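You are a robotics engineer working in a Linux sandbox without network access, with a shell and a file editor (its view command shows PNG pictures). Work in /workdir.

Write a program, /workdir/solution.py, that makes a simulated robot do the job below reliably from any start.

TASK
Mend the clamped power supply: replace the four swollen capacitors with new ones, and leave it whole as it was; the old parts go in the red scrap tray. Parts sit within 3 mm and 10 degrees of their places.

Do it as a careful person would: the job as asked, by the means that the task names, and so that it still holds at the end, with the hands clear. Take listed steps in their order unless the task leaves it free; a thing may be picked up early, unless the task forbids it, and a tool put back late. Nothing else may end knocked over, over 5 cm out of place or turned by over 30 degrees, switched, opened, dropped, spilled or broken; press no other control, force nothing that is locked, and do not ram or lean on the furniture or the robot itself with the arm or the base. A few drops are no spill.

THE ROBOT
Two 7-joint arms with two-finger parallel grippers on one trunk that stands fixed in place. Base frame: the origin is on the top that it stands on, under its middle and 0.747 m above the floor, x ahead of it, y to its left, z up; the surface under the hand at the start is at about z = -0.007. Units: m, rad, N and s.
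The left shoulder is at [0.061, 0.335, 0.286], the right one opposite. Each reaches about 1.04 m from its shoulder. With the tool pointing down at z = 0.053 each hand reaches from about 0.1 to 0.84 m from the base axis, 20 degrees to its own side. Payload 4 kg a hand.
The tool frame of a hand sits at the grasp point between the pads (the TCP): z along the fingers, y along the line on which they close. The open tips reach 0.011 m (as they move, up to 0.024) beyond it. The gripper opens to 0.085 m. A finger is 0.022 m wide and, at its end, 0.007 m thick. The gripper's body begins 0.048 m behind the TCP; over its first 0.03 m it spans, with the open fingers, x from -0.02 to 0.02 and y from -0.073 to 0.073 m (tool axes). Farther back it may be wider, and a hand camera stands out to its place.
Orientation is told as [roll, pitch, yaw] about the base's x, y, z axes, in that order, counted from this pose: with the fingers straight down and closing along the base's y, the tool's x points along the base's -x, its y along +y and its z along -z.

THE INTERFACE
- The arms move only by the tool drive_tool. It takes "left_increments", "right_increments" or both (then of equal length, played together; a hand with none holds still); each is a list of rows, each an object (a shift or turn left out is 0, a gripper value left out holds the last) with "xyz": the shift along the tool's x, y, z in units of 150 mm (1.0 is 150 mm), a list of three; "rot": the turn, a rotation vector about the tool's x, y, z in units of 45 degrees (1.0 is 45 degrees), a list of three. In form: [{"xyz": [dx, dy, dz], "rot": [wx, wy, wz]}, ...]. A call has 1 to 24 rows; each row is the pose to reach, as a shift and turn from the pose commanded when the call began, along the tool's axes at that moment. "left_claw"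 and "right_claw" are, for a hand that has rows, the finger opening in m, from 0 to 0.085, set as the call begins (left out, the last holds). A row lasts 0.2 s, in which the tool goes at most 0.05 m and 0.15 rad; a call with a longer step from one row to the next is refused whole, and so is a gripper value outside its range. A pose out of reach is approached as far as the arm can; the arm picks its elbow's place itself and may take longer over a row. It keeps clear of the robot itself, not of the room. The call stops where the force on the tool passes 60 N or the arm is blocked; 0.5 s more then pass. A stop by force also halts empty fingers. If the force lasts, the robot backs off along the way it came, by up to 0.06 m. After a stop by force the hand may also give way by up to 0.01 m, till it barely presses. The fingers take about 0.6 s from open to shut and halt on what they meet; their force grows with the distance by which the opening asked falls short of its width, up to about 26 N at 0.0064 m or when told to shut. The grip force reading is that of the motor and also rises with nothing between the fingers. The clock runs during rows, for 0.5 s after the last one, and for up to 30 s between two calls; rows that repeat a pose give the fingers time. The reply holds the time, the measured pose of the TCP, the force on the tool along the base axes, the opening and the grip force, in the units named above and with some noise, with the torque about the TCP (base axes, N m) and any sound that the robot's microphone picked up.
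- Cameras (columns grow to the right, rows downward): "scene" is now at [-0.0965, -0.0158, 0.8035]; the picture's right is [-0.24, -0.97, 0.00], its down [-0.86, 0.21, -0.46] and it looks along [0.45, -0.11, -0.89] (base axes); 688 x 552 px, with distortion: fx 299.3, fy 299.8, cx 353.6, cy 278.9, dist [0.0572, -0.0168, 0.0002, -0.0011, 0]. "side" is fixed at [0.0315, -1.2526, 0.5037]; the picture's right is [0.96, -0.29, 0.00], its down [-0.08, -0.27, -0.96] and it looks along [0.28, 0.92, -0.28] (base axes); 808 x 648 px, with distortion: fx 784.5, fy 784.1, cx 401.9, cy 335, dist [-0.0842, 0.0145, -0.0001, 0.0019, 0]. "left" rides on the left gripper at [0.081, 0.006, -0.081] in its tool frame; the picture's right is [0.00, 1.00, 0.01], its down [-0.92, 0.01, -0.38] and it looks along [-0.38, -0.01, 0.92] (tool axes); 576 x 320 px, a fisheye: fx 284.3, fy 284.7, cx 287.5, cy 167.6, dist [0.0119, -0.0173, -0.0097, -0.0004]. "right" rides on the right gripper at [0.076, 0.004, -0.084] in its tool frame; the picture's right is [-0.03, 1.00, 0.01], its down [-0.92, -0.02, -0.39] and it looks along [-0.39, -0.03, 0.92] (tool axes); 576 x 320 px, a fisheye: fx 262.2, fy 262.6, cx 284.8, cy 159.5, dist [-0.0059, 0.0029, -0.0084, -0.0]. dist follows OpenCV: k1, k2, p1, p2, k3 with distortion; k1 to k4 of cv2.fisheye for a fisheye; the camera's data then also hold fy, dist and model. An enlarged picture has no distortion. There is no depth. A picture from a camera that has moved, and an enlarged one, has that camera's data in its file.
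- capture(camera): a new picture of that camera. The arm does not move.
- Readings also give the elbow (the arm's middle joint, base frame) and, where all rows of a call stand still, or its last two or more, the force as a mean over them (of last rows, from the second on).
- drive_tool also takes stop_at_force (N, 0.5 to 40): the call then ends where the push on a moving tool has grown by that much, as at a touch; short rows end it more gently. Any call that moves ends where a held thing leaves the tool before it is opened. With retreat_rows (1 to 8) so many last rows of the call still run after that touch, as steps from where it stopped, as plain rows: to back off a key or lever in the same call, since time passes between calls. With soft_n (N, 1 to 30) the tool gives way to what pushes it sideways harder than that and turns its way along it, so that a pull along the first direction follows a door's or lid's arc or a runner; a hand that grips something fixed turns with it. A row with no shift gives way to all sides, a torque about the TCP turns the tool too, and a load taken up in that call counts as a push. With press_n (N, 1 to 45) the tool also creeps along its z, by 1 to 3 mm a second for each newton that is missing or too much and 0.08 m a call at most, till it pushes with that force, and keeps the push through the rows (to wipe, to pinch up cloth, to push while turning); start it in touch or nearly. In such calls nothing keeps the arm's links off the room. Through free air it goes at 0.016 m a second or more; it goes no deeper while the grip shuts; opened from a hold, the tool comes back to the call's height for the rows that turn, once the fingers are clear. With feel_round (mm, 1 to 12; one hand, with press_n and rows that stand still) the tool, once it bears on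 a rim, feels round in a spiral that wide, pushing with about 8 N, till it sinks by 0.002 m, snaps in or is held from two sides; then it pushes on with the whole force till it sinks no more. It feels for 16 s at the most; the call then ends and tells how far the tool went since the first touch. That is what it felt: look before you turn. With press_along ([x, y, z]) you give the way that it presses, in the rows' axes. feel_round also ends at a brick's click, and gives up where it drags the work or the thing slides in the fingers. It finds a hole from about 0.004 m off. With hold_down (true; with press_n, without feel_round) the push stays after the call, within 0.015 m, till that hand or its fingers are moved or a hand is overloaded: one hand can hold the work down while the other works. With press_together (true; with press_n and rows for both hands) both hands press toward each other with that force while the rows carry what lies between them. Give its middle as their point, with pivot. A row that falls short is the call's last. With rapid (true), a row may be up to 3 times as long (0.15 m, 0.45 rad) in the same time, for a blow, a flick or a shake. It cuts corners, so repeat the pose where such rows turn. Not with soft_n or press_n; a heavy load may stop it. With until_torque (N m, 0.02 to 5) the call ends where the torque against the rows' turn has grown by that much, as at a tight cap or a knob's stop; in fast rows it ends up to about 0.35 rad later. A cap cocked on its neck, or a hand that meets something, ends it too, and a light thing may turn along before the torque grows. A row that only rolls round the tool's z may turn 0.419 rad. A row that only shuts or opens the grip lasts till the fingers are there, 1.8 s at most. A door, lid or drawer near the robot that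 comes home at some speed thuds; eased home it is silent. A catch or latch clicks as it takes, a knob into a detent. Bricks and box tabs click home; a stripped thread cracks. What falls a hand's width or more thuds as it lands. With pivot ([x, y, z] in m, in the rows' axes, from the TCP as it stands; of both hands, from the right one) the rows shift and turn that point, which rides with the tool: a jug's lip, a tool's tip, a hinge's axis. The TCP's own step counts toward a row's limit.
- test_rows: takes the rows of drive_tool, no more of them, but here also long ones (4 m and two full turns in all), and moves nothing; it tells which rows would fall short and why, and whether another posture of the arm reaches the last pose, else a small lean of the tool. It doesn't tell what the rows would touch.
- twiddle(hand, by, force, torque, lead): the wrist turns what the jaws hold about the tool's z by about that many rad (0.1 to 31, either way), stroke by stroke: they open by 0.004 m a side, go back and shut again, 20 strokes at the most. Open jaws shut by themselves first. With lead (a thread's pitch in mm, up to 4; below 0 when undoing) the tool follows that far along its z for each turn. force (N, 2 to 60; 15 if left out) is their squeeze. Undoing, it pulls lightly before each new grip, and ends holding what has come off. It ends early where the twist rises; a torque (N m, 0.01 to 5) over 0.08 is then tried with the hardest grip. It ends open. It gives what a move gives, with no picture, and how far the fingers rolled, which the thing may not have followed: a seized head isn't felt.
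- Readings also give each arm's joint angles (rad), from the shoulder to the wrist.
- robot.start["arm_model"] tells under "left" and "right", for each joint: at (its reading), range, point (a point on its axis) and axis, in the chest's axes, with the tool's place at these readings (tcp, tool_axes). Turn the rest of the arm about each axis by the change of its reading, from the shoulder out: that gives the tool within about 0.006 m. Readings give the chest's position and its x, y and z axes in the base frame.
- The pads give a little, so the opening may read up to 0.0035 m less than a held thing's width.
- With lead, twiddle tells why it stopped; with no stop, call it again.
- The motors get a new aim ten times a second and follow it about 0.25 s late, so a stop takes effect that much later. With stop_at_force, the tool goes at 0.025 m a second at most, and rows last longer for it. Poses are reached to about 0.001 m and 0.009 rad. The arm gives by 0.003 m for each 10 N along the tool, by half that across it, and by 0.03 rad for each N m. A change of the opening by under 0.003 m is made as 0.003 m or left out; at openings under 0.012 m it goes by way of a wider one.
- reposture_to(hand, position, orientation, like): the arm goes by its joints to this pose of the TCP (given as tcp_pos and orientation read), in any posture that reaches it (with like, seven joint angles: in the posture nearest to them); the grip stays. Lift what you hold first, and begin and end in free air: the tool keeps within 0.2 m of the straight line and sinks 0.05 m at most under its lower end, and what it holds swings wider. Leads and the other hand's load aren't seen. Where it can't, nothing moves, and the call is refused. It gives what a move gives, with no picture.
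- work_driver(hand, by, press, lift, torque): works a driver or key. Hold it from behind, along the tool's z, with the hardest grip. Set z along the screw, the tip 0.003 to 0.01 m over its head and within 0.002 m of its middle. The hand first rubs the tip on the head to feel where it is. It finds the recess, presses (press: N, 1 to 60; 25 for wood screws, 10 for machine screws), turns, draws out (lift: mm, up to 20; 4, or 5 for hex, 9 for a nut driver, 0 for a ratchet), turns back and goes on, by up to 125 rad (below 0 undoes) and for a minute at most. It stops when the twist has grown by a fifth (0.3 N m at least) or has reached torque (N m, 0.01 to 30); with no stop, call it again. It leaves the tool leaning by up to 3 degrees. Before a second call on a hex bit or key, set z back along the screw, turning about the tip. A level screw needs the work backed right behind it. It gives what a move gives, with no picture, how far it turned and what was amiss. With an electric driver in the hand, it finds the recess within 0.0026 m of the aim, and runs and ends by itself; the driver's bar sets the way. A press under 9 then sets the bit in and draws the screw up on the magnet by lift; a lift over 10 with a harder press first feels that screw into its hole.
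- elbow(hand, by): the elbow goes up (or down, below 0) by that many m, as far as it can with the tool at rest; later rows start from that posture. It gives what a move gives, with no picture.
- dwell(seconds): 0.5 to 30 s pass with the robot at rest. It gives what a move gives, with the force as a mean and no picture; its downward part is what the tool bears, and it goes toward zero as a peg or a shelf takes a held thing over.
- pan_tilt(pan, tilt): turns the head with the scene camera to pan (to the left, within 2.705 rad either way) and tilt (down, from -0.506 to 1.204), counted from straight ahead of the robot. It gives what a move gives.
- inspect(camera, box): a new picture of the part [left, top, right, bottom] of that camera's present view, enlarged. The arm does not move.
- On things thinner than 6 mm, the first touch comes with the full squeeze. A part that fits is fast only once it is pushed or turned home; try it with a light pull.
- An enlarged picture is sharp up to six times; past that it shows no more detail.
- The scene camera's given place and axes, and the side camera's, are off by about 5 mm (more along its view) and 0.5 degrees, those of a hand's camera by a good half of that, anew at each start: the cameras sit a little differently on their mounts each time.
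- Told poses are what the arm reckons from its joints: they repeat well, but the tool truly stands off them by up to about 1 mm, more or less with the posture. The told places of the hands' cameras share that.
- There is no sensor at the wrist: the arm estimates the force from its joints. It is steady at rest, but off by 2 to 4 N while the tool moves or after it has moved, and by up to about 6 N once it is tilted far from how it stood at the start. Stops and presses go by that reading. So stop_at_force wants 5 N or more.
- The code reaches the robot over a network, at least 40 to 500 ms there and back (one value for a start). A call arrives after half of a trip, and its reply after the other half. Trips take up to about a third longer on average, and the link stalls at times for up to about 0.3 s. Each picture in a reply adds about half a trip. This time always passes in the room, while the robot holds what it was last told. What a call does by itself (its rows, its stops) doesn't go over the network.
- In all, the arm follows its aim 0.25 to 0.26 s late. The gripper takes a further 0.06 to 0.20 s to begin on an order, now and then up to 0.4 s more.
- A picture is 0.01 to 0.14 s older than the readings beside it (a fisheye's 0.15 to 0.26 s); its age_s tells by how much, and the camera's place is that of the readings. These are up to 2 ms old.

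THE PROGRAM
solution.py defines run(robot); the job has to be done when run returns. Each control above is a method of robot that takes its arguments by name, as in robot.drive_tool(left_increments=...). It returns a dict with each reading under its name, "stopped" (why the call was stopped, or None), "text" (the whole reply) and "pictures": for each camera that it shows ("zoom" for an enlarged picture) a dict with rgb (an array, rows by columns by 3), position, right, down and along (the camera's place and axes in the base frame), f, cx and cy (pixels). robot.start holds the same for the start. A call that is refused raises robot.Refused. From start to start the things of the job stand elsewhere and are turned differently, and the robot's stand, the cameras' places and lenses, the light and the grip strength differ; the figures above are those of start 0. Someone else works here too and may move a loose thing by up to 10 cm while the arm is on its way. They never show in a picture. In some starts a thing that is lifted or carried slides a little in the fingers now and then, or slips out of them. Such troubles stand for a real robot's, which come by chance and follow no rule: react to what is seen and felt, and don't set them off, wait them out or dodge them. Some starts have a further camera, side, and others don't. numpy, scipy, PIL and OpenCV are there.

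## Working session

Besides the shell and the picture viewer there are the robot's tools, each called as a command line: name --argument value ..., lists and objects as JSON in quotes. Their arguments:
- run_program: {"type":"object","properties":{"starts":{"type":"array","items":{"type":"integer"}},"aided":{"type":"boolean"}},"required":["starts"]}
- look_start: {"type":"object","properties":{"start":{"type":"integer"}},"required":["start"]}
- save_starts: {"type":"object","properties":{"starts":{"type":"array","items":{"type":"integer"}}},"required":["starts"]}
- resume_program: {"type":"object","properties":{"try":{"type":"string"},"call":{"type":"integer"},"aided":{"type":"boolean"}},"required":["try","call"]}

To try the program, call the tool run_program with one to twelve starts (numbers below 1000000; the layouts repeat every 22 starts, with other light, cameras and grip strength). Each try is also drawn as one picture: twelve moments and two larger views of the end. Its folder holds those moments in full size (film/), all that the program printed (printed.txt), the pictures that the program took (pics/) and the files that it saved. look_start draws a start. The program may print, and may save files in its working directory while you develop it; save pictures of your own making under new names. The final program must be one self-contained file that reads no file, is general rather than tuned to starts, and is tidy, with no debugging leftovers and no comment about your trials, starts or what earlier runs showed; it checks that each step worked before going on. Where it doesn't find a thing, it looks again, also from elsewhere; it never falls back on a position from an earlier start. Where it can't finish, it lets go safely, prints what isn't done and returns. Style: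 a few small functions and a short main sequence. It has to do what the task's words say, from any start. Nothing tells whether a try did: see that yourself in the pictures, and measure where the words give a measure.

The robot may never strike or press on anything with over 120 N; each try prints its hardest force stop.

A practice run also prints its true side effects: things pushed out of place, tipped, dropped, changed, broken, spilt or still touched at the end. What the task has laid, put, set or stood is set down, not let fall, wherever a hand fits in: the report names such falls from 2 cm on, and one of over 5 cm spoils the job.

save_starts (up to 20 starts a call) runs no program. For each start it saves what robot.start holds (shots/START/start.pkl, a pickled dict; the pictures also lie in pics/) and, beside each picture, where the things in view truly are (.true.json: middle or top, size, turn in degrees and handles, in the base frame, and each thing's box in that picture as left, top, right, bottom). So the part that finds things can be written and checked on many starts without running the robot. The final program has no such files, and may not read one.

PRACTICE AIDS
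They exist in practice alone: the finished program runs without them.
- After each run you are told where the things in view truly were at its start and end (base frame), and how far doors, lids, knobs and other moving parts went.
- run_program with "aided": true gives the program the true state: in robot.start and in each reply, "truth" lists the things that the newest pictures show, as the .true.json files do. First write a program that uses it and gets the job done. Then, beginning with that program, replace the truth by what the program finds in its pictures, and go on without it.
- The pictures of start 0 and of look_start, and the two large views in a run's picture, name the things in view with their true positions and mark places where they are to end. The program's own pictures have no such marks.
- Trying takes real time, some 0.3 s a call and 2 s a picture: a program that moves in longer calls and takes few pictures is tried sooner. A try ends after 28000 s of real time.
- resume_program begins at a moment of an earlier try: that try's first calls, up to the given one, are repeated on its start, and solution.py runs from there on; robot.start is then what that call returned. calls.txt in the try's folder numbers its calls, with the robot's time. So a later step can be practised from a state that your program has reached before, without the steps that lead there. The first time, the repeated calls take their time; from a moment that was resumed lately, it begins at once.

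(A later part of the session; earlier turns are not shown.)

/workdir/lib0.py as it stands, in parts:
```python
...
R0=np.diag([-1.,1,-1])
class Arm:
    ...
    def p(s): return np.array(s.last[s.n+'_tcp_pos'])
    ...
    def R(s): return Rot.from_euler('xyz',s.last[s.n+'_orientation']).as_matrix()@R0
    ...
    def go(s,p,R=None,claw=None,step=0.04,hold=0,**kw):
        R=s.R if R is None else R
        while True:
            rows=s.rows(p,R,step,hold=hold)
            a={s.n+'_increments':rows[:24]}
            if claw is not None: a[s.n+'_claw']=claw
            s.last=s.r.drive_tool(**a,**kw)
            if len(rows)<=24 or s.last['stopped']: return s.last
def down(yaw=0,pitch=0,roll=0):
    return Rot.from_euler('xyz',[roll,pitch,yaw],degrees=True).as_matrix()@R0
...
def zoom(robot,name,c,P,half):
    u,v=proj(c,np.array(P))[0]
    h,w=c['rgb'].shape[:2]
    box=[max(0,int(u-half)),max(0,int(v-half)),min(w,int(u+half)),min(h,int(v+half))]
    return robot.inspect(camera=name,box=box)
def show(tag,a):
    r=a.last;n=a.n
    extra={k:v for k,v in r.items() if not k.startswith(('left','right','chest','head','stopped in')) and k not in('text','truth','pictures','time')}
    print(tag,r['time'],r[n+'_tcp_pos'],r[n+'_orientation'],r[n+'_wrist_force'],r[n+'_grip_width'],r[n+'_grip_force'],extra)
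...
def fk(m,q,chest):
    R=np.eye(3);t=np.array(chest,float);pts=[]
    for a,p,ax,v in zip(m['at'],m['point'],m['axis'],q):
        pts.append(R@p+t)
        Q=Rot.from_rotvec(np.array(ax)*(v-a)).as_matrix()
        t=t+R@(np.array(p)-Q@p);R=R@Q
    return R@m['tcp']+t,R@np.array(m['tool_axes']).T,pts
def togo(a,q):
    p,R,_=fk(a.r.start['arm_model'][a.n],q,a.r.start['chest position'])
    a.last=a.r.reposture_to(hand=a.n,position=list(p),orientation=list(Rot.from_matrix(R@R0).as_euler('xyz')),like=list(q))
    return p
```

View /workdir/v/a.png

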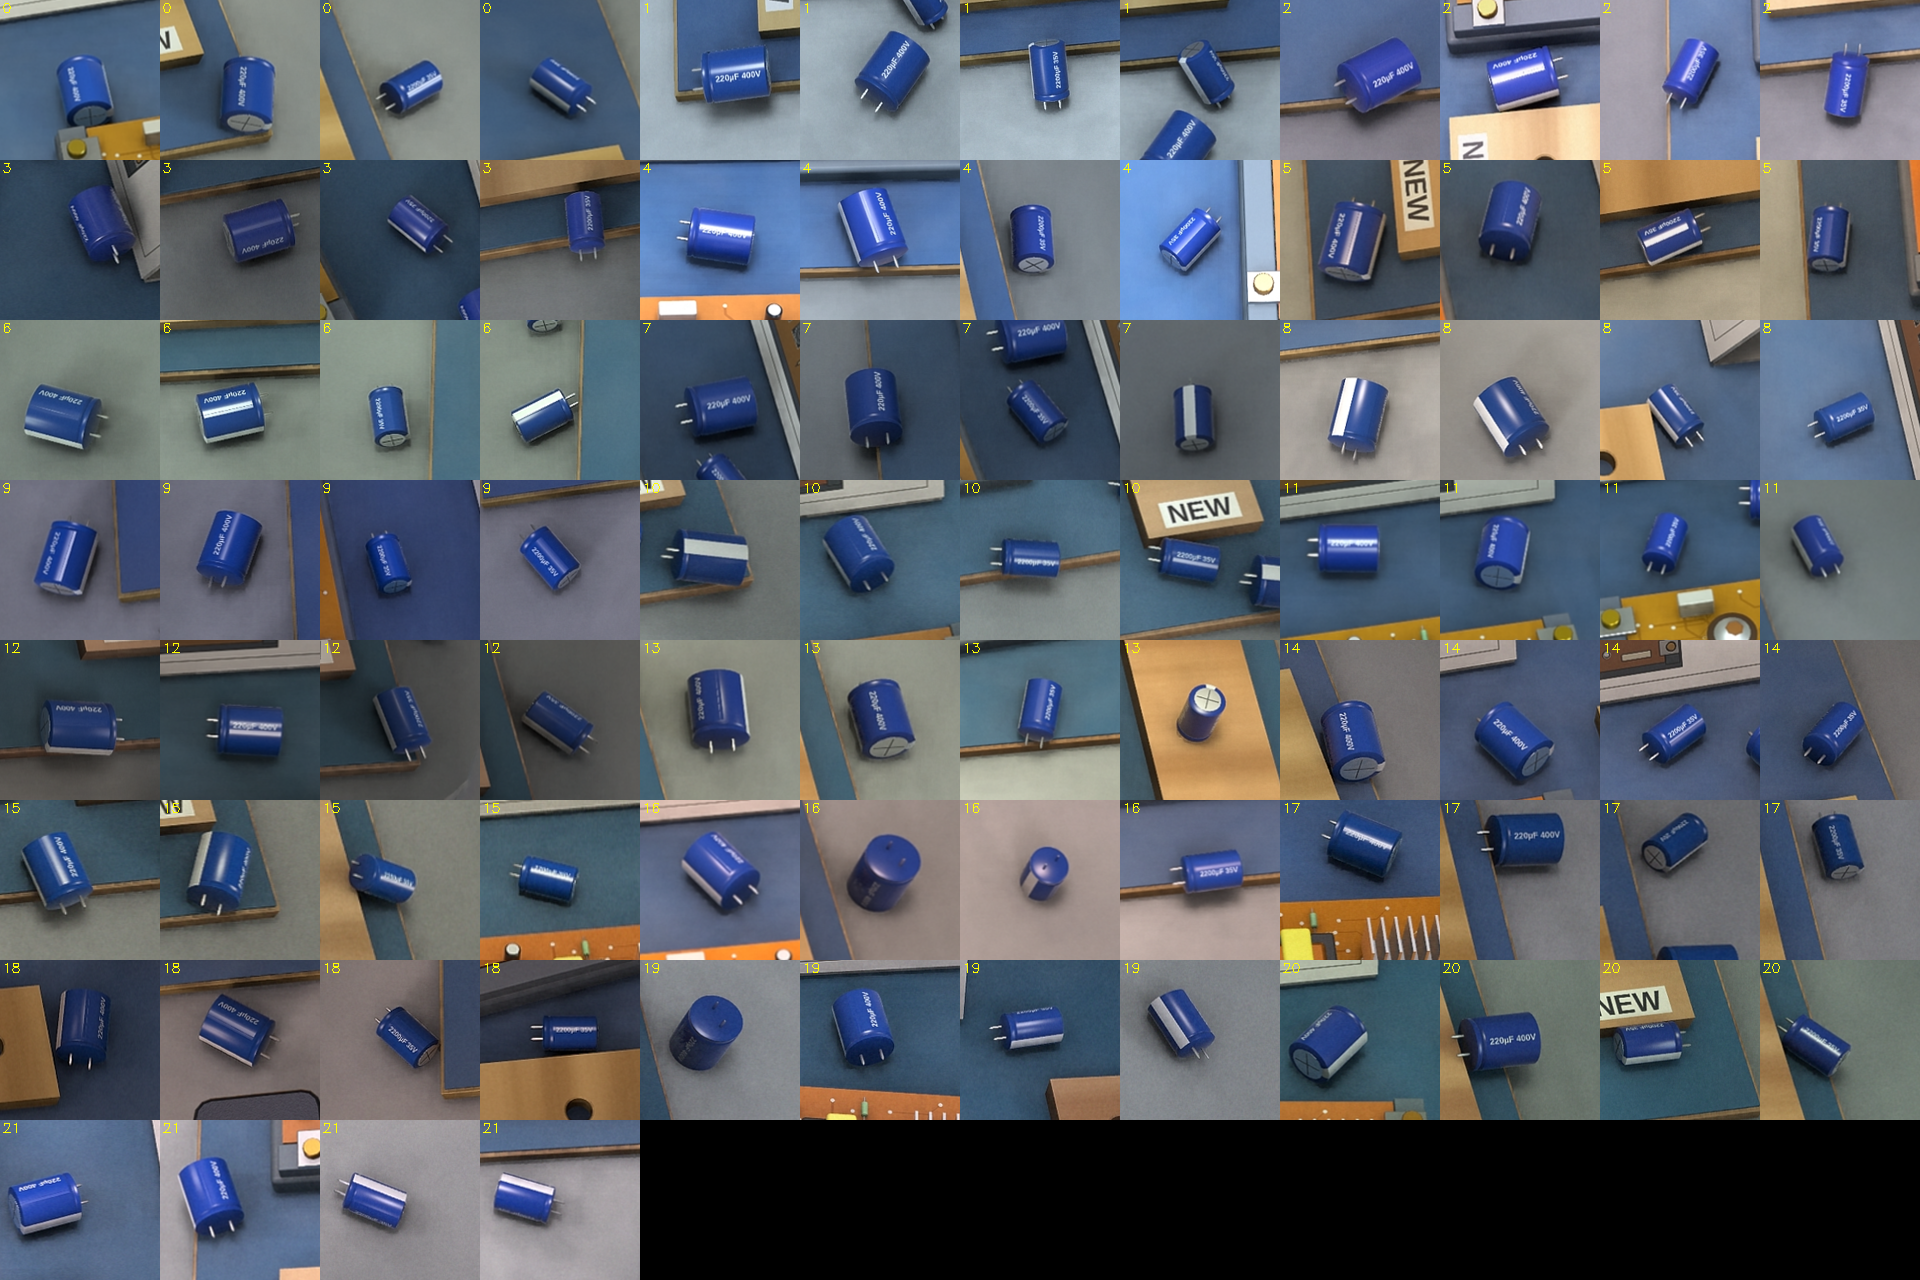

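```bash
cd /workdir; cat >> lib0.py <<'E'
def ik(a,p,R,q3=0.):
    m=a.r.start['arm_model'][a.n]; ch=a.r.start['chest position']; sh=np.array(m['point'][0])
    sg=-m['axis'][0][2]
    q=np.array([-sg*np.arctan2(p[1]-sh[1],p[0]-sh[0]),.5,q3,1.7,0,1.,0])
    for it in range(60):
        p1,R1,_=fk(m,q,ch); e=np.r_[p-p1,Rot.from_matrix(R@R1.T).as_rotvec()*.3]
        if np.linalg.norm(e)<1e-4: break
        J=np.zeros((6,7))
        for j in (0,1,3,4,5,6):
            dq=q.copy();dq[j]+=1e-4;p2,R2,_=fk(m,dq,ch);J[:,j]=np.r_[p2-p1,Rot.from_matrix(R2@R1.T).as_rotvec()*.3]/1e-4
        d=J.T@np.linalg.solve(J@J.T+1e-4*np.eye(6),e); q+=d*min(1,.5/np.abs(d).max())
    q[6]=(q[6]+np.pi)%(2*np.pi)-np.pi
    return q
def repo(a,p,R):
    q=ik(a,np.array(p),R); q[6]=np.clip(q[6],-3,3)
    a.last=a.r.reposture_to(hand=a.n,position=list(map(float,p)),orientation=list(Rot.from_matrix(R@R0).as_euler('xyz')),like=list(q))
def cam(a):
    c=dict(a.r.start['pictures'][a.n]); s=a.r.start
    Rs=Rot.from_euler('xyz',s[a.n+'_orientation']).as_matrix()@R0; Q=a.R@Rs.T
    c['position']=a.p+Q@(c['position']-s[a.n+'_tcp_pos'])
    for k in('right','down','along'): c[k]=Q@c[k]
    return c
E
cat lib0.py > solution.py; cat >> solution.py <<'E'
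def run(robot):
    L=Arm(robot,'left'); R=Arm(robot,'right'); T=robot.start['truth']; g=lambda n:[t for t in T if t['name'].startswith(n)]
    PARK=[0,-.2,0,.8,0,1.5,0]; out=[]
    def shot(a,tag,P=None,half=50,box=None):
        r=zoom(robot,a.n,cam(a),P,half) if box is None else robot.inspect(camera=a.n,box=box)
        out.append(dict(tag=tag,hand=a.n,p=a.p,R=a.R,w=a.last[a.n+'_grip_width'],pic=r['pictures']['zoom']))
    psu=np.array(g('clamp')[0]['centre']); yaw=g('clamp')[0]['yaw']
    tray=np.array([t for t in g('red') if 'top' in t][0]['top'])
    togo(L,PARK)
    for a in (R,L):
        for y in (0,90,180,270):
            D=down(y+(20 if a is R else -20),12)
            if y==0: D=down(0,0)
            repo(a,psu+[0,0,.14]-D[:,0]*[.03,.03,0],D); show('view',a)
            shot(a,'board',box=[128,0,448,320])
        if a is R:
            try:
                repo(a,np.array(g('capacitor l')[0]['centre'])+[0,0,.0],down(180)) if False else None
            except robot.Refused as e: print(e)
            togo(R,PARK)
    for k,t in enumerate(g('swollen')):
        P=np.array(t['centre']); P[2]=t['foot_top_z'][1]+.003; D=down(yaw+90+180)
        repo(L,P+[0,0,.06],D); shot(L,'old',np.array(t['centre']),50)
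        L.go(P,D,claw=.038,step=.015); L.go(P,D,claw=0,hold=1); show('grip',L)
        shot(L,'held0',P-[0,0,.018],55)
        L.go(P+[0,0,.012],D,step=.003); show('pull',L)
        L.go(P+[0,0,.06],D); show('up',L)
        shot(L,'seat',np.r_[P[:2],t['foot_top_z'][0]+.007],50)
        Q=tray+[(k%2-.5)*.05,(k//2-.5)*.05,0]
        L.go(Q+[0,0,.12],D); show('tray',L); shot(L,'held1',L.p-[0,0,.018],55); shot(L,'tray',box=[128,0,448,320])
        L.go(Q+[0,0,.06],D); L.go(Q+[0,0,.03],D,step=.004,stop_at_force=6); show('down',L)
        L.go(L.p,D,claw=.038,hold=1);show('open',L); L.go(Q+[0,0,.12],D); show('left',L)
    shot(L,'tray',box=[128,0,448,320])
    for y in (90,180,270):
        D=down(y-20,12)
        repo(L,psu+[0,0,.14]-D[:,0]*[.03,.03,0],D); shot(L,'bare',box=[128,0,448,320])
    pickle.dump(dict(shots=out,truth=T,start={k:v for k,v in robot.start.items()}),open('d.pkl','wb'))
E
sed -i "s/def show(tag,a):/def show(tag,a):\n    if tag in('view',): return/" solution.py; cat >> solution.py <<'E'
    print('\n'*3)
E
```

```text
(no output)
```

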